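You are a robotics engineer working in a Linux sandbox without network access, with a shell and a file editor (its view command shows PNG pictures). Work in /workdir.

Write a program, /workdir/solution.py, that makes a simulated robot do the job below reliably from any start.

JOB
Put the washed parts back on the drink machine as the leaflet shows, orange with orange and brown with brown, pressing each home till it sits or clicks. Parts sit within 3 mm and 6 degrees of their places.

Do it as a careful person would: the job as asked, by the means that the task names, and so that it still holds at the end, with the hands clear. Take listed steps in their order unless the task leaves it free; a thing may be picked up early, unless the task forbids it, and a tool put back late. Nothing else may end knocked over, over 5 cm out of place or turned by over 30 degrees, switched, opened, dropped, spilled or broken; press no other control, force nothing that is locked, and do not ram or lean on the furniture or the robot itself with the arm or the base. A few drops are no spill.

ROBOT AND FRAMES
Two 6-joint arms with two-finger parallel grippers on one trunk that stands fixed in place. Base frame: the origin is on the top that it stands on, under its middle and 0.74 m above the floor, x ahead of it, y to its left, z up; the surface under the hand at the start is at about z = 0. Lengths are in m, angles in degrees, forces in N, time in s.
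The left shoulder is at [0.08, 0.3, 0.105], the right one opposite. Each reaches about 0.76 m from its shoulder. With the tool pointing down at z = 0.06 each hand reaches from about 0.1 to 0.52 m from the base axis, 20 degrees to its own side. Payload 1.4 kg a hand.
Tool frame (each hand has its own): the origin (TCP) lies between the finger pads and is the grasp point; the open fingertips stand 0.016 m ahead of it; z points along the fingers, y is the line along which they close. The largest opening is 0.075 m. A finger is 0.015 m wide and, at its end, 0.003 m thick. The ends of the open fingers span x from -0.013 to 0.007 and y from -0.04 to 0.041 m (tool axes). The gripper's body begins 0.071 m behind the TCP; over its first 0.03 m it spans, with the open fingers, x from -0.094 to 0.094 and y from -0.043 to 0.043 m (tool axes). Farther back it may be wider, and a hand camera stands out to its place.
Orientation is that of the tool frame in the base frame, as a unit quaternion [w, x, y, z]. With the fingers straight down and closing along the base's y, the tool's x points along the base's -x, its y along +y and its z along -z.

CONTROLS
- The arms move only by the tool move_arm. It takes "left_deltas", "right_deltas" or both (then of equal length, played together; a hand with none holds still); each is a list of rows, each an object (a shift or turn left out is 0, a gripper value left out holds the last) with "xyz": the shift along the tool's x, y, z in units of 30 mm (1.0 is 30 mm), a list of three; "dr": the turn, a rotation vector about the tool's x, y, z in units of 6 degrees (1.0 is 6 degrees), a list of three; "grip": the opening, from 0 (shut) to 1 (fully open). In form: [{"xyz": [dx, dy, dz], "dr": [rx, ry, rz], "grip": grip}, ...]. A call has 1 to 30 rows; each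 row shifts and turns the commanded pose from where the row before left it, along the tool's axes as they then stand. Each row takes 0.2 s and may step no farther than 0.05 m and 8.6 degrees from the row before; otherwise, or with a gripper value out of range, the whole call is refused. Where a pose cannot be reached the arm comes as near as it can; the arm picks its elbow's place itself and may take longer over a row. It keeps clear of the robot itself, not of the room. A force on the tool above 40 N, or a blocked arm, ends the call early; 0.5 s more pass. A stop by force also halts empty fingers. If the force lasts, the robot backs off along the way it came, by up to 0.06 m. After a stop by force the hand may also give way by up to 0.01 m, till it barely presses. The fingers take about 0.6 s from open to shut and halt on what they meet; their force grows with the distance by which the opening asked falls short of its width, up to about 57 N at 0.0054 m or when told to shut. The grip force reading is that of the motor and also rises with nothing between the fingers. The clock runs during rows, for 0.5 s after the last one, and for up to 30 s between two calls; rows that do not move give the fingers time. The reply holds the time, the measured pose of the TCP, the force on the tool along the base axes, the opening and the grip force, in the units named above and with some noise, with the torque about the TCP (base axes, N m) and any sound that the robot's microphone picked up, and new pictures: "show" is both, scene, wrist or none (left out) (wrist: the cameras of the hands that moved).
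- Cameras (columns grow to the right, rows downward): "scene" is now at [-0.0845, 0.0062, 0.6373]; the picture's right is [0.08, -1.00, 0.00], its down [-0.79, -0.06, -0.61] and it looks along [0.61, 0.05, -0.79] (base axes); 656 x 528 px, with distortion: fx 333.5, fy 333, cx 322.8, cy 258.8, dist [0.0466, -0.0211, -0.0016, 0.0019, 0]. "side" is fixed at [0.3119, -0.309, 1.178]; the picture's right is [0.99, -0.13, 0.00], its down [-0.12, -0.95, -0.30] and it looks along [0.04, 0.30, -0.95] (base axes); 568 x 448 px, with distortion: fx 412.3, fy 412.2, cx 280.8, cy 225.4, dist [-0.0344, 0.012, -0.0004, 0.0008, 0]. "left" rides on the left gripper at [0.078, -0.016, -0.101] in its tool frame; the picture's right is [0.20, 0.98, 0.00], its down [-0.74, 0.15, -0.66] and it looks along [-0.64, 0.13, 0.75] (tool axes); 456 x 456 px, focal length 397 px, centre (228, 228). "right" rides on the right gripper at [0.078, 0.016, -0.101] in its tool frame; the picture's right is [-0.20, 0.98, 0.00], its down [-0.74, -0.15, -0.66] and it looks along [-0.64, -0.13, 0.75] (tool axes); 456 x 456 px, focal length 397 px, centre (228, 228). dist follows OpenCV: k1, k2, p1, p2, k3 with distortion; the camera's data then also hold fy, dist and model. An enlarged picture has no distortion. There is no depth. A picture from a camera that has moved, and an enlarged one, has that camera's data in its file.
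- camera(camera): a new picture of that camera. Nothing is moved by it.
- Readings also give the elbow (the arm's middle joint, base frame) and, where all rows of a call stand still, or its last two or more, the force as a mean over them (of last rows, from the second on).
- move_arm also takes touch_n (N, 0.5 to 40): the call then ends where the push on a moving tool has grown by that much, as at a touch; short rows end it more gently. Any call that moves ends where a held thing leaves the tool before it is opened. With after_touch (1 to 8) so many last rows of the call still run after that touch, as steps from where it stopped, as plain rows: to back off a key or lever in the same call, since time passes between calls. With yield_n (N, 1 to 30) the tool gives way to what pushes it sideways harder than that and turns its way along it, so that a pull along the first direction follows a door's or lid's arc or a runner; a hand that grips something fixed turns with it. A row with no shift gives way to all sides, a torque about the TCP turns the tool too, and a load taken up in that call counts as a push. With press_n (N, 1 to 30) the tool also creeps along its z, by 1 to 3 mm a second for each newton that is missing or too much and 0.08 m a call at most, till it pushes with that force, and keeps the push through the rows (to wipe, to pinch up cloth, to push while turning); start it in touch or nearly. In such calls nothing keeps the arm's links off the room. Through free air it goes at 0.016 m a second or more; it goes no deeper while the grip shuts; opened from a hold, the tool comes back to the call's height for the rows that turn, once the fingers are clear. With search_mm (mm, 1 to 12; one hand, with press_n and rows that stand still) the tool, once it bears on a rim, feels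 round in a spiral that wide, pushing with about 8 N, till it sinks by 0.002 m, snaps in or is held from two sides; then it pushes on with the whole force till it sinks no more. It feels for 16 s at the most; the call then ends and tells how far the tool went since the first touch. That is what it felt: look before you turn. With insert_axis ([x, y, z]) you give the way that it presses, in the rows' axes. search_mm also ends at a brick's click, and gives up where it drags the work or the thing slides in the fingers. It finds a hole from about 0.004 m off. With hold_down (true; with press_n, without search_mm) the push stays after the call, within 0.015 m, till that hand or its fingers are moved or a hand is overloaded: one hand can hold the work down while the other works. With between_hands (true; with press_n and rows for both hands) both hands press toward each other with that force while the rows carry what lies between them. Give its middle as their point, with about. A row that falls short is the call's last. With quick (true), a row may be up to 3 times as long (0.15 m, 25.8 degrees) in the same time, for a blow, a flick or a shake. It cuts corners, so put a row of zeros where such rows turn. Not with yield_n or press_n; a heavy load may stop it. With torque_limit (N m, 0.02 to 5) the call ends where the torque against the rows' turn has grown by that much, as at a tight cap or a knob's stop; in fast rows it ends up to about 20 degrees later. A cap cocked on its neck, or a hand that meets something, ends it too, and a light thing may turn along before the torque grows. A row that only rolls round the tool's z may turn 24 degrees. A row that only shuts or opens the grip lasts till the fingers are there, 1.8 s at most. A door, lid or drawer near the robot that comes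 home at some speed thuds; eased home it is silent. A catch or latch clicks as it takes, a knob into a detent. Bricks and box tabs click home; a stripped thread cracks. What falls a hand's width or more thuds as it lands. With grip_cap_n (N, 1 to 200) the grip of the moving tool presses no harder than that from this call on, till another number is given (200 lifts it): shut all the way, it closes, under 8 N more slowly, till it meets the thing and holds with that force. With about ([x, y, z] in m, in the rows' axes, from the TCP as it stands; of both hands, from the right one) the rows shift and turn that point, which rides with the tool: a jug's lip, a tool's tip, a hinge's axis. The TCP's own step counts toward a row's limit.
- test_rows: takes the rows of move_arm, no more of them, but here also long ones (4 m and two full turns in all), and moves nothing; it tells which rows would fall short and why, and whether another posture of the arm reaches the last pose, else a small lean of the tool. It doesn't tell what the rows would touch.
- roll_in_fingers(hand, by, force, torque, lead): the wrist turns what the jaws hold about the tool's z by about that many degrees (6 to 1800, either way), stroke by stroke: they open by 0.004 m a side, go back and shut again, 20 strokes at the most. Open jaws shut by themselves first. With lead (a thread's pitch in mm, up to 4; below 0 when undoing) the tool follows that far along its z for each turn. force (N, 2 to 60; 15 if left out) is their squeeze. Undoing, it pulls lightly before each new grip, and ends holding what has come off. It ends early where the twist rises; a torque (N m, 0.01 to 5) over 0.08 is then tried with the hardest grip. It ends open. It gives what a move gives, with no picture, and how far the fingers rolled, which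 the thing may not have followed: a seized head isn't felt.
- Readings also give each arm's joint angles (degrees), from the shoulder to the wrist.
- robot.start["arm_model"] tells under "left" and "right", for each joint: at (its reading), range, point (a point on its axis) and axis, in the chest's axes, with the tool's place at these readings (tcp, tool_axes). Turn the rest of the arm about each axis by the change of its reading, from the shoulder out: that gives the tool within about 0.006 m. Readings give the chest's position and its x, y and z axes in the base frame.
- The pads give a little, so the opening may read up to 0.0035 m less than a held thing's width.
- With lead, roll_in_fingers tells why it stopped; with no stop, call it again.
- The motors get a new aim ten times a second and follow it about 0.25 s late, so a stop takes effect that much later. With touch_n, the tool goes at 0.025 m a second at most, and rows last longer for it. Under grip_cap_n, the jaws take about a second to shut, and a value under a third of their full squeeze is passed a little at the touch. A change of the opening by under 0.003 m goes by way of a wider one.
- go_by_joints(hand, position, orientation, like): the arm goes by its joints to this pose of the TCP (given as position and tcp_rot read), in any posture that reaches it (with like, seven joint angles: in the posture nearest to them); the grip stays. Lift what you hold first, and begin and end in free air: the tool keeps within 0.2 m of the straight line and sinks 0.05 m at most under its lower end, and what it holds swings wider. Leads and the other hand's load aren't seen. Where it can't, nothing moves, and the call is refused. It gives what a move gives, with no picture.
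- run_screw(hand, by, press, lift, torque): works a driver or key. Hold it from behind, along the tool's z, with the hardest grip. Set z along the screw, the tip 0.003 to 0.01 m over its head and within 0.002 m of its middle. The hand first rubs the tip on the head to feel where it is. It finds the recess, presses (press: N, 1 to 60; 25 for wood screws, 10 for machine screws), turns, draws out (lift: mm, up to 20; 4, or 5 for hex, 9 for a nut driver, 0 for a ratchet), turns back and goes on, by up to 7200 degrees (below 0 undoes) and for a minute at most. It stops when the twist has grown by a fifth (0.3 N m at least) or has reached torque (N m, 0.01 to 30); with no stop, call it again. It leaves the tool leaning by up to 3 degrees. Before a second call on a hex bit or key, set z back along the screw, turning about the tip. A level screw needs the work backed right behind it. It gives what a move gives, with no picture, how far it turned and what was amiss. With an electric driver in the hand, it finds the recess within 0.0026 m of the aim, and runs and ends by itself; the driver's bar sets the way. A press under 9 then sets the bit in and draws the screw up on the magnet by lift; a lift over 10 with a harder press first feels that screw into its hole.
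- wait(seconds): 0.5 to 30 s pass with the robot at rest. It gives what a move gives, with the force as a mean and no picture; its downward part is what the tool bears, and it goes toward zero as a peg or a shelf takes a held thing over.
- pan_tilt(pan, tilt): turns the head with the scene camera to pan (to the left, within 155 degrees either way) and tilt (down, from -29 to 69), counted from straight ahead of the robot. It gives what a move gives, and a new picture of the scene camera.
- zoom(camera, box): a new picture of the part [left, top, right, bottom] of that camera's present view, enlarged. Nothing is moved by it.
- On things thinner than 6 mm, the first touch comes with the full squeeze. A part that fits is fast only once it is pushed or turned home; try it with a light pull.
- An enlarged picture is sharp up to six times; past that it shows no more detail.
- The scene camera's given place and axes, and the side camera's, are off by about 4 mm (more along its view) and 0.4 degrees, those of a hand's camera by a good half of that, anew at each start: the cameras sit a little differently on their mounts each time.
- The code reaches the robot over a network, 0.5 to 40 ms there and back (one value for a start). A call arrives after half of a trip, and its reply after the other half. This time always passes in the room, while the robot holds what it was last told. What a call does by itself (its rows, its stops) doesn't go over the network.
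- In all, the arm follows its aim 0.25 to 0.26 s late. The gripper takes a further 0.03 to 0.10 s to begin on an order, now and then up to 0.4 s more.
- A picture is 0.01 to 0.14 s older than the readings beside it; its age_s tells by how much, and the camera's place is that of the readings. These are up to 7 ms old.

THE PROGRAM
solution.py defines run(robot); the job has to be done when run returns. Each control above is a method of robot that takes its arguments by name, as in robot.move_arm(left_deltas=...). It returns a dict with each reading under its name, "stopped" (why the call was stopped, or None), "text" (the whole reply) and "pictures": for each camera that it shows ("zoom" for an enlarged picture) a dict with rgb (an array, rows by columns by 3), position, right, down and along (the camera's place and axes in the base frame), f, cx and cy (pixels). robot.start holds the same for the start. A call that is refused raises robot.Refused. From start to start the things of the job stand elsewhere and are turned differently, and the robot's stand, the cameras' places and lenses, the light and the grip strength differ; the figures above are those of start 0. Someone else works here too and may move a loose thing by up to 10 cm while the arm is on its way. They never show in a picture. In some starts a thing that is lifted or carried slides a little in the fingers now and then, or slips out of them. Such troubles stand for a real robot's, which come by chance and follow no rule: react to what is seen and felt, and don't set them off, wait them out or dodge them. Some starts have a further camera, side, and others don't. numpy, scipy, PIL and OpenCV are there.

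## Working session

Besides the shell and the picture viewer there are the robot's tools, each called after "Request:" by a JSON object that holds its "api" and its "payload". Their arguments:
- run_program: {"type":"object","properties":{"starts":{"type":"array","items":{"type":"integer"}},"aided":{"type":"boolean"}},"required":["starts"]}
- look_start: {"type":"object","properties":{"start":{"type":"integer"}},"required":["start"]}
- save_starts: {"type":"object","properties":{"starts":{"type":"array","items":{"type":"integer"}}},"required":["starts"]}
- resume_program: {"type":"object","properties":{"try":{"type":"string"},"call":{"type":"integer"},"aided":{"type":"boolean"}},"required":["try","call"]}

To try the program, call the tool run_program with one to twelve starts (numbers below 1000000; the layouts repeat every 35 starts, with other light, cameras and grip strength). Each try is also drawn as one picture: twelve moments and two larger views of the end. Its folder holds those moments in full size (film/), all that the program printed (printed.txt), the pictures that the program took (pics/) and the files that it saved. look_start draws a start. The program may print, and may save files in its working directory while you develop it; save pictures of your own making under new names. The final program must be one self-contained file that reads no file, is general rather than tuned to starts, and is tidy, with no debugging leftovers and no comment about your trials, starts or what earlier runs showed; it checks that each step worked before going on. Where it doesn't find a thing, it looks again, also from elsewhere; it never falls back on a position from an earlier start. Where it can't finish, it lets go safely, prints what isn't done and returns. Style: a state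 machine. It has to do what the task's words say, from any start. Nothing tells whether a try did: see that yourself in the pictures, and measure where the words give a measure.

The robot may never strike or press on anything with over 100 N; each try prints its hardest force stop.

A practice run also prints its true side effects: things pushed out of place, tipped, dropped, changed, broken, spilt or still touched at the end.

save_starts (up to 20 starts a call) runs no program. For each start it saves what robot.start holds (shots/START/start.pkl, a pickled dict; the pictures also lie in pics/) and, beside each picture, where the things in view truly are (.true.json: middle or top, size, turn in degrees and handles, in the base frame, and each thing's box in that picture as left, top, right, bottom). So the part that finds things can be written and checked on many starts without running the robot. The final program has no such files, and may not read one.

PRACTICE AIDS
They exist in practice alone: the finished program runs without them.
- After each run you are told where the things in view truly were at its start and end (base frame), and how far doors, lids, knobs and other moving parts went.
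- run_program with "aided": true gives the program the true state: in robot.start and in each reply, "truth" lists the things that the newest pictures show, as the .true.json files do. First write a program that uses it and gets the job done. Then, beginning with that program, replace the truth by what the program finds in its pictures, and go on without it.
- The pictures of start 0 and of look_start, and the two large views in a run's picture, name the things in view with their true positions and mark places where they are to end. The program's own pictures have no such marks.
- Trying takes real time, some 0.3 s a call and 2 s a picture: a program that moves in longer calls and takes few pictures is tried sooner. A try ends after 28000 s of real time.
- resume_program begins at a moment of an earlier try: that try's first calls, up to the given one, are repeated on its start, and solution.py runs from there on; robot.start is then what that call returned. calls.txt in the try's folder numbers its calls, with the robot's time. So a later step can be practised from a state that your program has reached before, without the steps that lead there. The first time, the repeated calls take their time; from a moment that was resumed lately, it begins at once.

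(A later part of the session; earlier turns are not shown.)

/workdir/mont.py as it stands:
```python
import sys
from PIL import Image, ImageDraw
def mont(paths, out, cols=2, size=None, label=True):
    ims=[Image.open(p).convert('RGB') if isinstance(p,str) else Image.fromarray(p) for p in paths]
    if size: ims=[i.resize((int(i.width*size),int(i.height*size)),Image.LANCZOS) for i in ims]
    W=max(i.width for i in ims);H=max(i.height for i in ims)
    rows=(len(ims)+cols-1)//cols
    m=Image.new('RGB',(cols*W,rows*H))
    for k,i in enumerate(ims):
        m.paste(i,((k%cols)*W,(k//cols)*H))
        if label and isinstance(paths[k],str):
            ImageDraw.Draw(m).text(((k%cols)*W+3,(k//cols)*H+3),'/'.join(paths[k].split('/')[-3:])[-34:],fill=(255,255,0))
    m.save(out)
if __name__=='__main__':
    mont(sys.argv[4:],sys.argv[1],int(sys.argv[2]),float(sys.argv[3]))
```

```bash
cd /workdir && cat src/60_arm.py src/70_planning.py src/80_bench.py
```

```text
# --------------------------------------------------------------------------
# An arm: where it truly is, and how to bring it to a pose despite its friction
# --------------------------------------------------------------------------

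FRICTION = np.array([0.65, 0.6, 0.8, 0.9, 1.0, 0.7]) * DEG
STIFFNESS = np.array([80.0, 80.0, 80.0, 10.0, 10.0, 10.0])
WIDEST = 75.0


class Trouble(Exception):
    """A step did not work."""


class Offsets:
    """How far the true joint angles lie from the readings: a Gaussian process fed by the hand's pictures."""

    MEMORY = 50

    def __init__(self):
        self.places, self.values, self.noises = np.zeros((0, 6)), np.zeros((0, 6)), np.zeros((0, 6, 6))
        self.inverse, self.weights = np.zeros((0, 0)), np.zeros((0, 6))

    def kernel(self, q, ages):
        far = ((q[..., None, :] - self.places) ** 2).sum(-1) / DEG ** 2 / 2
        apart = abs(ages - np.arange(len(self.places), 0, -1))
        return (9 + np.exp(-far / 50 ** 2) + 0.06 * np.exp(-far / 12 ** 2 - apart / 5)) * DEG ** 2

    def learn(self, q, value, noise):
        self.places, self.values, self.noises = (
            np.concatenate([old, [new]])[-self.MEMORY:]
            for old, new in ((self.places, q), (self.values, value), (self.noises, noise)))
        self.solve()

    def solve(self):
        among = self.kernel(self.places, np.arange(len(self.places), 0, -1)[:, None])
        self.inverse = np.linalg.inv(np.kron(among, np.eye(6)) + block_diag(*self.noises))
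        self.weights = (self.inverse @ self.values.ravel()).reshape(-1, 6)

    def at(self, q):
        return self.kernel(q, 1) @ self.weights

    def doubt(self, q):
        tie = np.kron(self.kernel(q, 0), np.eye(6))
        return 10.06 * DEG ** 2 * np.eye(6) - tie @ self.inverse @ tie.T


class Arm:
    def __init__(self, robot, side):
        self.robot, self.side, self.name = robot, side, NAMES[side]
        self.chain = Chain(robot.start, self.name, side)
        self.offsets = Offsets()
        self.hand = Body("hand", palm_shape())
        self.eye = Frame(None, self.hand)
        self.fingers = [Body("finger", finger_shape(s), parent=self.hand) for s in SIDES]
        self.limbs = {link: Body("arm", Shape(post(45, spheres[[0, -1], 2] / MM + [-40, 40], (spheres[-1, 0] / MM, 0, 0))))
                      for link, spheres in LINK_BEADS.items()}
        self.held, self.trim = None, np.zeros(6)
        self.note(robot.start)
        self.command, self.adrift = self.chain.tool(self.read), True
        self.eye.local = inverse(self.command) @ camera_pose(robot.start["pictures"][self.name])

    @property
    def bodies(self):
        return [self.hand, *self.fingers, *self.limbs.values()]

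    def note(self, reply):
        """Take in new readings; the position is read more finely than the angles."""
        self.reply = reply
        q = np.array(reply[self.name + "_joint angles"])[JOINTS] * DEG
        rest = carry(inverse(self.chain.tool(q)), reply[self.name + "_position"])
        self.read = q + np.linalg.pinv(self.chain.jacobian(q)[:3]) @ rest
        self.width = reply[self.name + "_width"] / MM
        for s, finger in zip(SIDES, self.fingers):
            finger.local = shift(y=s * self.width / 2)
        self.reckon()

    def reckon(self):
        self.q = self.read + self.offsets.at(self.read)
        frames = self.chain.links(self.q)
        self.hand.local = frames[-1]
        for link, limb in self.limbs.items():
            limb.local = frames[link]

    def doubt(self):
        jacobian = self.chain.jacobian(self.q)
        return jacobian @ self.offsets.doubt(self.read) @ jacobian.T

    def learn(self, covariance):
        """The hand has been put where a picture shows it."""
        back = np.linalg.inv(self.chain.jacobian(self.q))
        noise = back @ (covariance + spread(0.15, 0.15, 0.15, 0.05, 0.05, 0.05)) @ back.T
        self.offsets.learn(self.read, self.chain.joints(self.hand.local) - self.read, noise)
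        self.reckon()

    def reading(self, q):
        """What the joints read when they truly stand at q."""
        return q - self.offsets.at(q - self.offsets.at(q))

    def line(self, goal, start=None):
        """True joint angles along the straight way of the hand to a pose."""
        start = self.hand.world if start is None else start
        return self.chain.joints(np.array([blend(start, goal, share) for share in np.linspace(0, 1, 9)]))

    def paced(self, path, pace):
        """Readings along a path of true angles, a row apart, each led by the friction that it meets."""
        if np.isnan(path).any():
            raise Trouble("the pose is out of reach")
        fine = np.vstack([np.linspace(a, b, int(abs(b - a).max() / DEG) + 2)[1:] for a, b in zip(path, path[1:])])
        fine = self.reading(np.vstack([path[:1], fine]))
        tools = self.chain.tool(fine)
        steps = np.array([difference(a, b) for a, b in zip(tools, tools[1:])])
        cost = np.maximum(np.linalg.norm(steps[:, :3], axis=1) / MM, np.linalg.norm(steps[:, 3:], axis=1) / DEG * 5)
        spent = np.r_[0, np.cumsum(cost + 1e-9)]
        marks = np.linspace(0, spent[-1], int(spent[-1] / pace) + 2)
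        rows = np.array([np.interp(marks, spent, joint) for joint in fine.T]).T
        ahead = rows[np.minimum(np.arange(1, len(rows)) + 1, len(rows) - 1)] - rows[np.maximum(np.arange(len(rows) - 1) - 2, 0)]
        return list(rows[1:] + FRICTION * np.tanh(ahead / (0.2 * DEG)))

    def send(self, readings, opening=None, **options):
        """Command a row for each set of readings. Tells whether all of them were carried out."""
        rows = []
        for tool in self.chain.tool(np.array(readings)):
            step = difference(self.command, tool)
            count = int(max(np.linalg.norm(step[:3]) / (48 * MM), np.linalg.norm(step[3:]) / (8.4 * DEG))) + 1
            for left in range(count, 0, -1):
                step = difference(self.command, tool) / left
                self.command = self.command @ motion(step)
                rows.append({"xyz": (step[:3] / (30 * MM)).tolist(), "dr": (step[3:] / (6 * DEG)).tolist()})
        if opening is not None:
            rows[0]["grip"] = min(opening / WIDEST, 1.0)
        return all(self.call(rows[first:first + 30], **options) for first in range(0, len(rows), 30))

    def call(self, rows, **options):
        reply = self.robot.move_arm(**{self.name + "_deltas": rows}, **options)
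        self.note(reply)
        done = not reply["stopped"] and "out of reach" not in reply["text"]
        if not done or "press_n" in options:
            self.command, self.adrift = self.chain.tool(self.read), True
        return done

    def anchor(self):
        """Rows add to a command that a stop leaves unknown; a move by joints sets it outright."""
        tool = self.chain.tool(self.read)
        x, y, z, w = Rotation.from_matrix(tool[:3, :3]).as_quat().tolist()
        self.note(self.robot.go_by_joints(hand=self.name, position=tool[:3, 3].tolist(), orientation=[w, x, y, z],
                                          like=self.reply[self.name + "_joint angles"]))
        self.command, self.adrift = tool, False

    def travel(self, path, pace=30, **options):
        if self.adrift:
            self.anchor()
        self.trim = self.trim * np.exp(-np.linalg.norm(path[-1] - self.q) / 0.5)
        rows = self.paced(path, pace)
        return self.send(np.array([*rows, rows[-1], rows[-1], self.reading(path[-1])]) + self.trim, **options)

    def glide(self, goal, pace=12, **options):
        return self.travel(self.line(goal), pace, **options)

    def approach(self, goal, way, point, within=0.8):
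        """Come to a pose along a way, over and over, till a point of the hand lies on its line within so many mm."""
        q, back = self.reading(self.chain.joints(np.array([goal, pose(None, -6 * MM * way) @ goal])))
        side = np.where(q >= back, 1, -1)
        lead, back = 1.2 * FRICTION * side, back - 0.4 * DEG * side
        for gain in (0.9, 0.7, 0.5, 0.5):
            if not self.send(np.array([*[back - lead] * 3, (back + q) / 2 + lead, *[q + lead] * 3, q]) + self.trim):
                return False
            self.trim = np.clip(self.trim + gain * (q - self.read), -1.5 * DEG, 1.5 * DEG)
            miss = (carry(self.hand.world, point) - carry(goal, point)) / MM
            if np.linalg.norm(np.cross(miss, way)) < within and abs(miss @ way) < 3 * within:
                break
        return True

    def yielding(self, q, force, point):
        """How far the command has to lead the joints for a force (N, world axes) at a point of the hand."""
        force = self.chain.tool(q)[:3, :3].T @ force
        return self.chain.jacobian(q).T @ np.r_[force, np.cross(point, force)] / STIFFNESS

    def push(self, goal, way, point, force, pace=4, wiggle=0.0):
        """Go straight to a pose and bear on it with a force along a way, circling with another; then ease off."""
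        path = self.line(goal)
        rows, q = self.paced(path, pace), self.reading(path[-1])
        lead, across = self.yielding(q, force * way, point), np.linalg.svd(way[None])[2][1:]
        rows += [q + lead * share for share in (0.3, 0.6, 1, 1, 1)]
        if wiggle:
            angles = np.arange(12) * np.pi / 3
            rows += [q + lead + self.yielding(q, wiggle * across.T @ [np.cos(a), np.sin(a)], point) for a in angles]
        return self.send(np.array([*rows, q + lead]) + self.trim)

    def ease(self):
        """Stop pushing."""
        return self.send([self.read + self.trim] * 2)

    def grip(self, opening):
        self.call([{"grip": min(opening / WIDEST, 1.0)}, {}])

    def picture(self):
        return View(self.robot.camera(camera=self.name)["pictures"][self.name], self.eye)


# --------------------------------------------------------------------------
# Planning: postures and ways that keep clear of things
# --------------------------------------------------------------------------

LEVERS = np.array([0.4, 0.4, 0.35, 0.25, 0.2, 0.12])
MARGIN = 25 * MM


def outline_beads(shape, count=60):
    """Points that outline a shape, as spheres of no size."""
    points = np.vstack([line[0] for line in shape.lines] + [piece.core() for piece in shape.turned])
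    chosen, far = [], np.full(len(points), FAR)
    for _ in range(count):
        chosen.append(points[far.argmax()])
        far = np.minimum(far, np.linalg.norm(points - chosen[-1], axis=1))
    return np.c_[chosen, np.zeros(count)]


class Room:
    """The gaps between an arm, with its fingers so far open and perhaps a load, and some bodies."""

    def __init__(self, arm, bodies, opening, load=None):
        self.arm, self.bodies = arm, bodies
        self.hand = hand_beads(arm.eye.local, opening * MM)
        self.bulk = self.hand[self.hand[:, 3] > 10 * MM]
        if load is not None:
            spheres = place_beads(load.local, outline_beads(load.shape))
            self.hand, self.bulk = np.vstack([self.hand, spheres]), np.vstack([self.bulk, spheres])

    def leeway(self, q):
        return self.arm.chain.leeway(self.arm.reading(q))

    def gaps(self, q):
        frames = self.arm.chain.links(q)
        spheres = [place_beads(frames[-1], self.hand)] + [place_beads(frames[i], LINK_BEADS[i]) for i in (2, 3)]
        own = carry_each(np.linalg.inv(frames[1]) @ frames[-1], self.bulk[:, :3])
        own[..., 2] -= np.clip(own[..., 2], 0, UPPER_ARM * MM)
        own = (np.linalg.norm(own, axis=-1) - self.bulk[:, 3] - 45 * MM).min(-1)
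        return np.minimum(clearance(np.concatenate(spheres, -2), self.bodies), own)

    def strain(self, poses):
        """How near each pose of the hand comes to a joint's end or to touching; infinite where it gets there."""
        q = self.arm.chain.joints(poses)
        leeway, strain = self.leeway(q), np.full(q.shape[:-1], np.inf)
        able = leeway > 2
        if able.any():
            gaps = self.gaps(q[able]) / MM
            strain[able] = np.where(gaps > 1, 6 / (leeway[able] - 1) + 4 / np.maximum(gaps - 0.5, 0.5), np.inf)
        return strain

    def route(self, goal):
        """A path of joint angles to a posture, clear by a margin that shrinks toward tight ends."""
        ends = np.array([self.arm.q, goal])
        slack, leeway = self.gaps(ends) - 1.5 * MM, min(self.leeway(ends).min() - 1, 4)

        def fits(q):
            near = np.linalg.norm((q[:, None] - ends) * LEVERS, axis=-1)
            return (self.gaps(q) > np.minimum((slack + 0.2 * near).min(1), MARGIN)) & (self.leeway(q) > leeway)

        def passable(a, b):
            return fits(np.linspace(a, b, int(np.linalg.norm((a - b) * LEVERS) / (9 * MM)) + 3)).all()

        if passable(*ends):
            return ends
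        random, nodes, known = np.random.default_rng(0), ends, {(0, 1): False}
        for reach in (0.05, 0.1, 0.03, 0.15, 0.08, 0.2):
            share = np.clip(random.uniform(-0.4, 1.4, (120, 1)), 0, 1)
            drawn = ends[0] + share * (ends[1] - ends[0]) + random.normal(size=(120, 6)) * reach * [2, 3, 3, 4, 3, 3]
            nodes = np.vstack([nodes, drawn[fits(drawn)][:40]])
            lengths = np.triu(np.linalg.norm((nodes[:, None] - nodes) * LEVERS, axis=-1) + 0.03, 1)
            for _ in range(150):
                for edge in (edge for edge, free in known.items() if not free):
                    lengths[edge] = 0
                before = dijkstra(lengths, False, 1, return_predecessors=True)[1]
                if before[0] < 0:
                    break
                way = [0]
                while way[-1] != 1:
                    way.append(before[way[-1]])
                edges = (tuple(sorted(pair)) for pair in zip(way, way[1:]))
                if all(known.get(edge) or known.setdefault(edge, passable(*nodes[list(edge)])) for edge in edges):
                    return nodes[way]
        raise Trouble("no free way was found")


# --------------------------------------------------------------------------
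# The bench: all that is known of where things are, and how it is found out
# --------------------------------------------------------------------------

def lying(xy, yaw):
    return spread(xy, xy, 0.05, 0.02, 0.02, yaw)


class Bench:
    def __init__(self, robot):
        self.robot = robot
        self.arms = {side: Arm(robot, side) for side in SIDES}
        self.machine = Body("machine", machine_shape(), shift(300))
        self.table = Body("table", table_shape(), None, self.machine)
        self.fixtures = [self.table, Body("others", keep_out_shape(), None, self.machine), Body("trunk", trunk_shape())]
        self.mats = {side: Body("mat", mat_shape(side)) for side in SIDES}
        self.parts = [Part(kind, side, self.mats[side]) for kind in KINDS for side in kind.sides]
        self.head, self.overview = Frame(), None

    @property
    def things(self):
        return [self.machine, *self.mats.values(), *self.parts]

    @property
    def scene(self):
        return [self.table, *self.things, *(body for arm in self.arms.values() for body in arm.bodies)]

    def obstacles(self, arm, *but):
        return [body for body in self.fixtures + self.things + self.arms[-arm.side].bodies
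                if not body.rides_on(arm.hand) and body not in but]

    def zoom(self, point, factor):
        """An enlarged picture from the head, around a point."""
        half = self.overview.size / factor / 2
        middle = np.clip(self.overview.project(point), half, self.overview.size - half)
        reply = self.robot.zoom(camera="scene", box=[float(v) for v in (*middle - half, *middle + half)])
        picture = reply["pictures"]["zoom"]
        return View(picture, self.head, inverse(self.head_as_told) @ camera_pose(picture))

    def survey(self):
        """Find the machine and the two mats with the head's camera."""
        picture = self.robot.pan_tilt(pan=0, tilt=52)["pictures"]["scene"]
        self.head.local = self.head_as_told = camera_pose(picture)
        self.overview = View(picture, self.head)
        scene = [self.table]
        for frame in (self.machine, *self.mats.values()):
            if frame is not self.machine:
                frame.local = self.machine.local @ shift(110, 275 * (1 if frame is self.mats[LEFT] else -1))
            bodies = [body for body in self.things if body.rides_on(frame)]
            scene += bodies
            grid = lattice((130, 5), (160 if frame is self.machine else 80, 5), yaw=(12, 3))
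            moves = sweep(edge_sets([self.overview], bodies, scene, 8), frame, grid, 1.3)
            settle_on([self.overview], bodies, scene, {frame: (frame.local, lying(200, 20))}, frame, moves[:4])
        views = [self.zoom(frame.middle, 3) for frame in (self.machine, *self.mats.values())]
        priors = {frame: (frame.local, lying(10, 3)) for frame in (self.machine, *self.mats.values())}
        priors[self.head] = (self.head.local, spread(4, 4, 6, 0.4, 0.4, 0.4))
        for reaches in ((12, 8, 5), (5, 4, 3)):
            sets = edge_sets(views, self.things, self.scene, 10)
            refine(sets, priors, reaches)
        return views, sets

    def look(self, arm, subject=None):
        """Find the hand among the things that its camera shows, and with it the part that it is busy with."""
        view, hand = arm.picture(), arm.hand
        doubt = 4 * arm.doubt() + spread(1, 1, 1, 0.3, 0.3, 0.3)
        priors = {hand: (hand.local, doubt)}
        marks = [body for body in self.things if not body.rides_on(hand)]
        sigma = np.sqrt(np.diag(seen_from(arm.eye.local, doubt)))
        swing = min(1.5 * (sigma[3:5].max() + sigma[:2].max() / 0.2) / DEG, 13)
        grid = lattice(roll=(swing, 0.5), pitch=(swing, 0.5), yaw=(min(1.5 * sigma[5] / DEG, 6), 1.5))
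        moves = sweep(edge_sets([view], marks, self.scene, 10), hand, arm.eye.local @ grid @ inverse(arm.eye.local), 2.5)
        settle_on([view], marks, self.scene, priors, hand, moves[:6 if swing > 6 else 2])
        priors.update({mat: (mat.local, lying(0.5, 0.2)) for mat in self.mats.values()})
        if subject is not None and subject.parent is hand:
            priors[subject] = (subject.taken, seen_from(inverse(PAD) @ subject.local, spread(0.3, 0.7, 0.3, 1, 1, 1)))
        elif subject is not None:
            priors[subject] = (subject.local, subject.doubt)
        sets = edge_sets([view], self.things, self.scene, 5)
        left = refine(sets, priors, (7, 5, 3, 3))
        self.seen, self.eye_seen = sets, view.world
        if subject is not None and subject.parent is not hand:
            subject.doubt = left[subject] + lying(0.2, 0.3)
        score = agreement([edges for edges in sets if edges.body in marks])
        if score > 0.4:
            arm.learn(left[hand])
        else:
            arm.reckon()
        return score

    def find_fingers(self, arm):
        """Find how the hand's camera sits on its mount, from the fingers in its picture."""
        view = arm.picture()
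        priors = {arm.eye: (arm.eye.local, spread(2, 2, 2, 0.3, 0.3, 0.3))}
        for reaches in ((9, 6, 4), (4, 3)):
            self.seen = edge_sets([view], arm.fingers, arm.fingers)
            refine(self.seen, priors, reaches)
        return agreement(self.seen)
```

```bash
cd /workdir && cat dev/t_common.py dev/t5.py dev/hook.py build.py lg dev/layouts.py; ls runs start0/pics
```

```text
def hand_at(x,y,z,yaw=0,pitch=0): return shift(x,y,z)@spin(z=yaw)@spin(y=180-pitch)
def rest(s): return hand_at(150,470*s,190,50*s,15)
def go(b,arm,T,opening=None,**kw):
    t=_time.time();room=Room(arm,b.obstacles(arm),max(opening or 0,arm.width),arm.held);path=room.route(arm.chain.joints(T));say('route',len(path),'%.1fs'%(_time.time()-t));r=arm.travel(path,opening=opening,**kw)
    err(arm,T);return r
def err(arm,T): d=inverse(T)@arm.hand.world;say(' err(world)',((arm.hand.world-T)[:3,3]*1e3).round(1),(T[:3,:3]@turn_vector(d[:3,:3])/DEG).round(1))
def begin(robot):
    b=Bench(robot)
    if 'SNAP' in globals(): b.more=restore(b,SNAP);return b
    for s,a in b.arms.items():
        up=shift(-40,0,60)@a.hand.world@spin(y=-12)
        a.travel(np.vstack([a.line(up),a.chain.joints(rest(s))]),40)
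    views,sets=b.survey();draw(sets);say(per_body(sets),[six(f.local).round(1) for f in(b.machine,*b.mats.values())],difference(b.head_as_told,b.head.local)*U6)
    for s,a in b.arms.items():
        e=a.eye.local;say('fingers',b.find_fingers(a),difference(e,a.eye.local)*U6);draw(b.seen)
        go(b,a,b.machine.world@hand_at(-40,190*s,190,-10*s,20));b.look(a)
        go(b,a,b.mats[s].world@hand_at(-110,0,150,0,10));b.look(a)
        go(b,a,rest(s))
    snapshot(b);return b
def part_of(b,name,s): return next(p for p in b.parts if p.name==name and p.side==s)
def choose(b,p):
    a=b.arms[p.side];k=p.kind;opening=min(k.width+16,WIDEST);T=np.array([spin(z=360*i/k.turns) for i in range(k.turns)]);H=T[:,None]@k.holds[None]
    room=Room(a,b.obstacles(a,p),opening);home=b.machine.world@p.home
    pick=room.strain(p.world@H)+room.strain(shift(z=40)@p.world@H);put=room.strain(home@H)+room.strain(home@shift(*np.array(k.way)*-(k.depth+15))@H)
    i=(pick.min(0)+put.min(0)).argmin();say('choose',p.title,i,pick.min(0).round(1),put.min(0).round(1),pick[:,i].argmin(),put[:,i].argmin())
    return H[pick[:,i].argmin(),i],H[put[:,i].argmin(),i],opening
def fetch(b,p,hold,opening,lift=35):
    a=b.arms[p.side];go(b,a,shift(z=35)@p.world@hold,opening);b.look(a,p)
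    a.glide(p.world@hold);err(a,p.world@hold);a.grip(0);p.doubt=p.doubt+seen_from(inverse(a.hand.world)@p.world,spread(.1,1.5,.1,.01,.01,2));TAG[0]='closed';b.look(a,p);p.attach(a.hand);a.held=p;p.taken=p.local;say('in hand',(difference(inverse(hold),p.local)*U6).round(1))
    a.glide(shift(z=lift)@a.hand.world);b.look(a,p)
def where(b,p): return difference(b.machine.world@p.home,p.world)*U6
def respin(b,p,hold):
    """round part: redefine its frame so that the hold at home is the wanted one"""
    r=spin(z=heading(inverse(p.local)@inverse(hold)));p.local=p.local@r;p.taken=p.taken@r
def target(b,p,out): return b.machine.world@p.home@shift(*np.array(p.kind.way)*-out)@inverse(p.local)
def wayof(b,p): return (b.machine.world@p.home)[:3,:3]@np.array(p.kind.way,float)
def align(b,p,out,n=4,off=(0,0,0)):
    a=b.arms[p.side];w=np.array(p.kind.way)
    for i in range(n):
        a.approach(shift(*off)@target(b,p,out),wayof(b,p),p.local[:3,3]);b.look(a,p);e=where(b,p);say('part at',e.round(1))
        if np.linalg.norm(np.cross(e[:3]-off,w))<1: break
def seat(b,p,h2,op,press=(10,20,30)):
    a=b.arms[p.side];k=p.kind
    if k.turns==ROUND: respin(b,p,h2)
    go(b,a,target(b,p,k.depth+18));b.look(a,p);say('part at',where(b,p).round(1));snapshot(b,h2=h2,op=op)
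    for off in ((0,0,0),(-2,0,0),(2,0,0),(-4,0,0),None):
        if off is None: raise Trouble('not in')
        align(b,p,k.depth+4,off=off)
        a.push(shift(*off)@target(b,p,max(k.depth-6,0)),wayof(b,p),p.local[:3,3],3,wiggle=1.5);say('engage read',where(b,p).round(1));b.look(a,p);say('engage look',where(b,p).round(1))
        if where(b,p)[2]<k.depth-2: break
    snapshot(b,h2=h2,op=op)
    for F in (4,*press):
        a.push(target(b,p,0),wayof(b,p),p.local[:3,3],F);say('F',F,'read',where(b,p).round(1))
    a.ease();TAG[0]='seated';b.look(a,p);say('pressed',where(b,p).round(1))
    a.grip(op);p.attach(b.machine);a.held=None;p.local=p.home;p.doubt=spread(1,1,2,1,1,1);a.glide(shift(z=12)@a.hand.world@shift(z=-25));b.look(a,p);say('released',where(b,p).round(1));snapshot(b)
def do(b,name,s):
    p=part_of(b,name,s);say('=====',p.title);h,h2,op=choose(b,p);fetch(b,p,h,op);seat(b,p,h2,op)
def test(robot):
    b=begin(robot)
    for n in('nozzle','funnel','trap','canister','chute','lid'): do(b,n,LEFT)


# ===================== development harness (not part of the final file) =====================
import pickle, time as _time, traceback, base64, zlib, os
np.set_printoptions(precision=2, suppress=True, linewidth=200)
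U6 = np.array([1e3] * 3 + [1 / DEG] * 3)
_LOG = open('log.txt', 'w'); _CALLS = []; _N = [0]; _SNAPS = {}; _T0 = _time.time(); _PICS = [True]; TAG = ['']
def say(*a):
    print('[%d %.0fs]' % (_N[0], _time.time() - _T0), *a, file=_LOG, flush=True)
def six(T): return difference(np.eye(4), T) * U6
class Proxy:
    def __init__(s, robot): s._r = robot; s.start = robot.start; s.Refused = robot.Refused; _CALLS.append(('start', {}, s._strip(robot.start))); s._truth(robot.start); 'SNAP' in globals() and s._fake()
    def _fake(s): s.start = {**s.start, 'pictures': {h: dict(right=[1, 0, 0], down=[0, 1, 0], along=[0, 0, 1], position=[0, 0, 0]) for h in ('left', 'right')}}
    def _strip(s, r): return {**r, 'pictures': {c: {k: v for k, v in p.items() if k != 'rgb'} for c, p in r.get('pictures', {}).items()}}
    def _truth(s, r): s.last_truth = r.get('truth') or getattr(s, 'last_truth', None)
    def __getattr__(s, name):
        def f(**kw):
            r = getattr(s._r, name)(**kw); _N[0] += 1; _CALLS.append((name, kw, s._strip(r))); s._truth(r); _CALLS[-1][2]['n'] = _N[0]
            for c, pic in r.get('pictures', {}).items(): cv2.imwrite('p%03d%s.png' % (_N[0], c), np.asarray(pic['rgb'])[..., ::-1])
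            h = 'left' if 'left_deltas' in kw else 'right' if 'right_deltas' in kw else kw.get('hand')
            if h:
                known = ('time', 'left_', 'right_', 'chest', 'head', 'left joints', 'right joints')
                extra = [l for l in r['text'].split('\n') if l and not l.startswith(known)]
                say('   .', h[0], len(kw.get(h + '_deltas', [])), {k: v for k, v in kw.items() if 'deltas' not in k} or '', 't', r['time'], 'F', r[h + '_force'], 'w %.1f/%.0f' % (r[h + '_width'] * 1e3, r[h + '_finger_force']), *extra)
            return r
        return f
def overlay(view, sets, k=1):
    im = np.clip(255 * (view.rgb / 255) ** 0.75, 0, 255).astype(np.uint8)
    if k != 1: im = cv2.resize(im, None, fx=k, fy=k, interpolation=cv2.INTER_CUBIC)
    im = np.ascontiguousarray(im)
    for e in sets:
        if e.view is view:
            for (u, v), s in zip((view.pixels(e.local()) + .5) * k - .5, e.agreement()):
                cv2.circle(im, (int(u * 8), int(v * 8)), 7, (0, 255, 0) if s > .4 else (255, 0, 255), -1, cv2.LINE_AA, 3)
    return im
def draw(sets, tag=''):
    views = list({id(e.view): e.view for e in sets}.values())
    for i, v in enumerate(views):
        im = overlay(v, sets, 1.5 if v.size[0] < 500 else 1)
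        if v.size[0] < 500: im = np.ascontiguousarray(im[::-1, ::-1])
        cv2.imwrite('v%03d%s%s.jpg' % (_N[0], 'abcdefgh'[i] if len(views) > 1 else '', tag), im[..., ::-1], [cv2.IMWRITE_JPEG_QUALITY, 88])
def per_body(sets):
    d = {}
    for e in sets: d.setdefault(getattr(e.body, 'title', e.body.name).replace('left ', 'L').replace('right ', 'R'), []).append(e.agreement())
    return ' '.join('%s:%.2f/%d' % (k, np.concatenate(v).mean(), sum(map(len, v))) for k, v in d.items())
def frames_of(b): return [b.machine, b.head, *b.mats.values(), *b.parts, *(f for a in b.arms.values() for f in (a.hand, a.eye))]
def plain(o): return {k: v for k, v in vars(o).items() if isinstance(v, (np.ndarray, int, float, str, bool, type(None))) and k not in ('parent', 'held')}
def snapshot(b, key=None, **more):
    F = frames_of(b)
    _SNAPS[key or _N[0]] = pickle.dumps(dict(frames=[(plain(f), F.index(f.parent) if f.parent in F else None) for f in F], bench=plain(b), ov=plain(b.overview) | {'rgb': None},
        arms={s: (plain(a), plain(a.offsets) | {'inverse': None}, F.index(a.held) if a.held else None) for s, a in b.arms.items()}, more=more))
def restore(b, blob, note=True):
    d = pickle.loads(blob); F = frames_of(b)
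    for f, (v, p) in zip(F, d['frames']): vars(f).update({k: x for k, x in v.items() if k != 'home'}); f.parent = None if p is None else F[p]
    vars(b).update(d['bench']); b.overview = View.__new__(View); vars(b.overview).update(d['ov']); b.overview.parent = b.head
    for s, (v, o, h) in d['arms'].items(): a = b.arms[s]; vars(a).update(v); vars(a.offsets).update(o); len(a.offsets.places) and a.offsets.solve(); a.held = None if h is None else F[h]; note and a.note(b.robot.start)
    return d['more']
_look = Bench.look
def look(b, arm, subject=None, *a, **k):
    h0 = arm.hand.world; s0 = None if subject is None else subject.local; t = _time.time(); snapshot(b, ('pre', _N[0] + 1)); r = _look(b, arm, subject, *a, **k)
    snapshot(b, ('look', _N[0]), side=arm.side, subject=subject and b.parts.index(subject), eye=b.eye_seen, tag=TAG[0]); TAG[0] = ''
    say('  look', arm.name[0], r if not isinstance(r, float) else round(r, 2), 'hand moved', (difference(h0, arm.hand.world) * U6).round(1), 'delta', ((arm.q - arm.read) / DEG).round(2),
        *(('subj', (difference(s0, subject.local) * U6).round(1)) if subject else ()), '%.1fs' % (_time.time() - t), '\n        ', per_body(b.seen))
    if _PICS[0]: draw(b.seen)
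    return r
Bench.look = look
def finish():
    pickle.dump(dict(calls=_CALLS, snaps=_SNAPS), open('calls.pkl', 'wb')); say('END')
_run = globals().get('run')
def run(robot):
    try: (globals().get('test') or _run)(Proxy(robot))
    except Exception: say(traceback.format_exc()); print(traceback.format_exc()[-600:])
    finally: finish()
"""build.py [final] [test.py] [RUN_DIR:CALL]  -> solution.py"""
import sys, glob, pickle, base64, zlib
args = sys.argv[1:]
text = ''.join(open(f).read() for f in sorted(glob.glob('/workdir/src/*.py')))
if 'final' not in args:
    text += open('/workdir/dev/hook.py').read()
    for a in args:
        if ':' in a:
            d, n = a.split(':'); snaps = pickle.load(open(glob.glob('/workdir/runs/%s*/calls.pkl' % d)[0], 'rb'))['snaps']
            text += '\nSNAP = zlib.decompress(base64.b64decode(%r)); _N[0] = %d\n' % (base64.b64encode(zlib.compress(snaps[int(n)])), int(n))
        elif '=' in a: text += '\n' + a + '\n'
        else: text += '\n' + open(a).read()
open('/workdir/solution.py', 'w').write(text)
compile(text, 'solution.py', 'exec'); print(text.count('\n'), 'lines')
#!/bin/bash
# lg RUN [from-pattern]: compact log
f=$(ls -d /workdir/runs/$1*|head -1)/log.txt
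grep -v "^         " $f | sed -e 's/delta \[[^]]*\]//' -e 's/hand moved//' -e 's/  */ /g' -e 's/\[ /[/g' | cut -c1-${W:-170}
import json
def layout(n):
    st=pickle.load(open('shots/%d/start.pkl'%n,'rb'));T={}
    for f in glob.glob('shots/%d/pics/*.true.json'%n):
        d=json.load(open(f));d=d if isinstance(d,list) else [v for v in d.values() if isinstance(v,list)][0]
        for t in d: T[t['name']]=t
    return st,T
runs:
001_start0
003_start0
004_start0
005_start0
006_start12
006_start14
006_start16
007_start0
008_start0
009_start3
010_start3
011_start3
012_start3
013_start3
014_start3
015_start3

start0/pics:
000_left.json
000_left.png
000_right.json
000_right.png
000_scene.json
000_scene.png
000_side.json
000_side.png
```

View /workdir/start0/pics/000_scene.png

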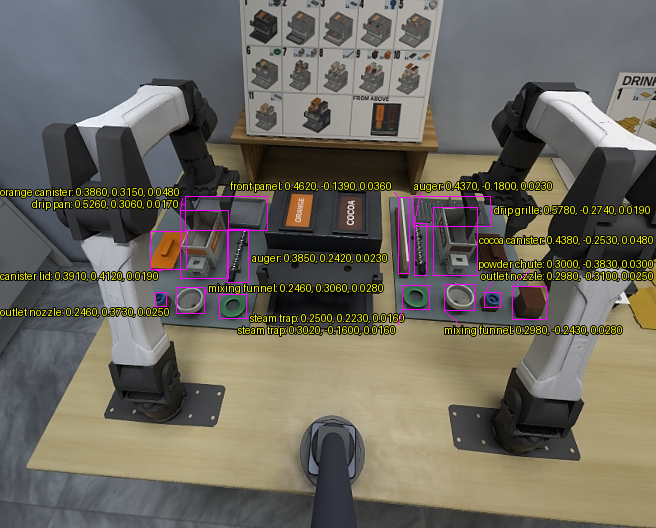

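```bash
cd /workdir && ls runs/015_start3 | tr '\n' ' '; ./lg 015 | tail -75; ls pics | tr '\n' ' '
```

```text
calls.pkl calls.txt film film.png log.txt p005scene.png p006zoom.png p007zoom.png p008zoom.png p009left.png p011left.png p013left.png p015right.png p017right.png p019right.png p022left.png p025left.png p027left.png p029left.png p031left.png p033left.png p039left.png p042left.png p044left.png p047left.png p049left.png p051left.png p053left.png p055left.png p061left.png p064left.png p066left.png p069left.png p071left.png p073left.png p075left.png p078left.png p080left.png p086left.png p089left.png p091left.png p094left.png p096left.png p098left.png p103left.png p105left.png p109left.png p111left.png p113left.png p117left.png p119left.png p122left.png p124left.png pics printed.txt solution.py v008a.jpg v008b.jpg v008c.jpg v009.jpg v011.jpg v013.jpg v015.jpg v017.jpg v019.jpg v022.jpg v025.jpg v027.jpg v029.jpg v031.jpg v033.jpg v039.jpg v042.jpg v044.jpg v047.jpg v049.jpg v051.jpg v053.jpg v055.jpg v061.jpg v064.jpg v066.jpg v069.jpg v071.jpg v073.jpg v075.jpg v078.jpg v080.jpg v086.jpg v089.jpg v091.jpg v094.jpg v096.jpg v098.jpg v103.jpg v105.jpg v109.jpg v111.jpg v113.jpg v117.jpg v119.jpg v122.jpg v124.jpg [86 223s] look l 0.7 [-0.2 1. 0.1 -0.1 -0. -0.2] subj [0. 0.1 0. -0.1 -0. 0. ] 1.3s 
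[86 223s] pressed [2.2 1.1 1.5 -0.4 -0.6 0.5]
[87 224s] . l 2 t 195.7 F [0.1, 1.4, 1.5] w 69.8/0
[88 225s] . l 6 t 197.4 F [-1.3, 1.1, -3.5] w 69.8/0
[89 226s] look l 0.67 [0.3 -0.7 -0.3 0.2 0. 0.1] subj [-0.4 0.8 1.7 -0. 0.3 0. ] 1.3s 
[89 226s] released [-0.4 0.8 1.7 -0. 0.3 0. ]
[89 226s] ===== left canister
[89 226s] choose left canister 19 [0.7 0.6 0.5 0.5 0.5 0.6 0.6 0.7 0.8 1.1 1.9 0.8 0.6 0.5 0.5 0.5 0.5 0.6 0.6 0.7 0.9 1.3] [inf inf inf inf 2.3 1.1 0.8 0.6 0.5 0.6 0.7 i
[89 227s] route 4 1.2s
[90 231s] . l 20 t 204.2 F [0.4, 0.8, 0.0] w 69.8/0
[90 231s] err(world) [0. -0.6 -0.5] [0.3 0. -0. ]
[91 233s] look l 0.69 [0.9 -1. -1.1 0.8 -0.3 -0.1] subj [-0.8 1.7 -0. -0. 0. -0.2] 2.1s 
[92 234s] . l 6 t 207.3 F [-0.2, -0.7, -0.2] w 69.8/0
[92 234s] err(world) [0.8 -0. 0.2] [-0.2 0.2 0.1]
[93 235s] . l 2 t 208.4 F [0.2, 0.1, -0.4] w 55.6/56
[94 237s] look l 0.72 [-0.1 -0.2 0.4 -0.1 -0.1 -0.1] subj [0. -1. -0. -0.1 -0. -0.2] 1.2s 
[94 237s] in hand [-1.1 -0.3 -0.2 0.1 -0.1 -0.4]
[95 239s] . l 6 t 210.9 F [0.2, 0.1, -3.4] w 55.6/56
[96 240s] look l 0.65 [1. -0.4 -0.3 0.1 0. 0.3] subj [-0.1 -0.4 0.1 -0.1 -0.1 -0.6] 1.2s 
[96 241s] route 3 0.7s
[97 244s] . l 17 t 216.3 F [-2.9, 4.1, -6.9] w 55.6/56
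[97 244s] err(world) [-2.5 0.1 -10.3] [1.3 1.8 -0.7]
[98 245s] look l 0.7 [1. -0.2 1.2 -0. 0.2 -0.1] subj [-0.2 -0.2 -0.1 -0.1 0.1 -0.1] 1.2s 
[98 245s] part at [-5. 1.3 12.6 1.1 2.1 -0.7]
[99 248s] . l 8 t 218.9 F [1.5, -1.3, 2.3] w 55.6/56
[100 250s] . l 8 t 221.1 F [3.4, -3.6, 4.7] w 55.6/56
[101 252s] . l 8 t 223.2 F [1.8, -2.2, 0.7] w 55.6/56
[102 254s] . l 8 t 225.3 F [3.1, -3.5, 2.6] w 55.6/56
[103 254s] look l 0.79 [-0.5 1. 0.7 -0.2 -0. -0.1] subj [0.3 0. -0. 0. -0.2 0.1] 0.8s 
[103 254s] part at [-0.6 0.7 7.8 0.3 0.2 0. ]
[104 259s] . l 20 t 230.3 F [1.1, -0.4, 3.6] w 55.6/56
[104 259s] engage read [0.1 0.2 5.8 -0.2 -0.5 0.1]
[105 260s] look l 0.79 [-0.8 0. -0.2 0. -0.1 -0. ] subj [-0.1 -0. -0. -0. 0. -0. ] 1.0s 
[105 260s] engage look [0.6 0.1 6.5 -0.3 -0.6 0. ]
[106 262s] . l 8 t 232.9 F [1.5, -2.9, -1.6] w 55.6/56
[107 264s] . l 8 t 235.0 F [3.5, -5.3, 4.1] w 55.6/56
[108 266s] . l 8 t 237.2 F [1.8, -2.4, 1.9] w 55.6/56
[109 267s] look l 0.81 [1.2 -1.4 0.5 0.1 0.2 0.2] subj [0. 0. 0. 0. -0. 0.1] 0.8s 
[109 267s] part at [-2.6 -1.3 8.4 0. 0.3 -0.2]
[110 269s] . l 8 t 239.7 F [0.4, -0.5, -2.6] w 55.6/56
[111 269s] look l 0.74 [-0.1 -0.3 -0. 0. -0. 0. ] subj [0. -0. -0. -0. -0. -0.1] 0.8s 
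[111 269s] part at [-2.2 -0.7 9.7 -0.1 0.1 -0.2]
[112 274s] . l 21 t 244.9 F [0.5, 0.2, 3.3] w 55.6/56
[112 274s] engage read [-2.6 0.2 6.6 -0.4 -0.4 -0.1]
[113 276s] look l 0.81 [-0.7 0.1 -0.2 0. -0.1 -0.1] subj [-0.1 0. -0. 0. 0.1 -0. ] 1.1s 
[113 276s] engage look [-2.2 0.2 7.2 -0.5 -0.5 -0. ]
[114 278s] . l 8 t 247.5 F [-1.2, 0.7, -3.5] w 55.6/56
[115 280s] . l 8 t 249.6 F [1.1, -4.3, 1.4] w 55.6/55
[116 281s] . l 8 t 251.8 F [1.0, -1.2, -1.3] w 55.6/56
[117 282s] look l 0.69 [0.5 0. 0.4 -0.1 0.1 0.1] subj [0. 0. 0. 0. -0. 0.] 0.9s 
[117 282s] part at [1.9 0.8 8.3 0.3 0.2 -0.1]
[118 290s] . l 21 t 256.9 F [0.5, -0.4, 3.8] w 55.6/56
[118 290s] engage read [1.7 -0.2 6.1 -0.2 -0.4 -0.2]
[119 290s] look l 0.79 [-0.8 0.8 0. -0.1 -0.1 -0.1] subj [-0. -0. -0. -0. 0. -0.] 0.9s 
[119 290s] engage look [2.3 0.6 6.7 -0.2 -0.5 -0.1]
[120 293s] . l 8 t 259.5 F [-0.1, 1.3, -3.9] w 55.6/56
[121 296s] . l 8 t 261.7 F [2.1, -3.3, 2.9] w 55.6/56
[122 297s] look l 0.74 [0.4 -0.2 0.3 0. 0.1 0. ] subj [-0. 0. -0. 0. 0. 0.] 0.9s 
[122 297s] part at [-4.5 -0.1 10. -0.2 0.3 -0.1]
[123 304s] . l 21 t 266.9 F [3.6, -3.3, 8.3] w 55.6/56
[123 304s] engage read [-3.1 0.5 7.1 -0.6 -0.6 0.1]
[124 305s] look l 0.79 [-0.3 -0.4 -0.3 0.1 -0.1 0. ] subj [-0. -0. -0. 0. 0. -0.] 0.7s 
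[124 305s] engage look [-3. 0. 7.4 -0.6 -0.6 -0. ]
[124 305s] Traceback (most recent call last):
 File "solution.py", line 1304, in run
 try: (globals().get('test') or _run)(Proxy(robot))
 File "solution.py", line 1368, in test
 for n in('nozzle','funnel','trap','canister','chute','lid'): do(b,n,LEFT)
 File "solution.py", line 1364, in do
 p=part_of(b,name,s);say('=====',p.title);h,h2,op=choose(b,p);fetch(b,p,h,op);seat(b,p,h2,op)
 File "solution.py", line 1354, in seat
 if off is None: raise Trouble('not in')
<run_path>.Trouble: not in

[124 305s] END
a.png b.png c.png leaf.png s_auger.png s_chute.png s_funnel.png s_lid.png s_nozzle.png s_panel.png 
```

```bash
cd /workdir && python3 mont.py pics/a.png 2 1 runs/015_start3/v098.jpg runs/015_start3/v105.jpg runs/015_start3/v119.jpg runs/015_start3/v124.jpg; ls runs/015_start3/film; cat runs/015_start3/printed.txt | tail -5
```

```text
00_0s.png
01_15s.png
02_32s.png
03_53s.png
04_79s.png
05_96s.png
06_117s.png
07_141s.png
08_168s.png
09_204s.png
10_230s.png
11_267s.png
  File "solution.py", line 1354, in seat
    if off is None: raise Trouble('not in')
                    ^^^^^^^^^^^^^^^^^^^^^^^
<run_path>.Trouble: not in
```

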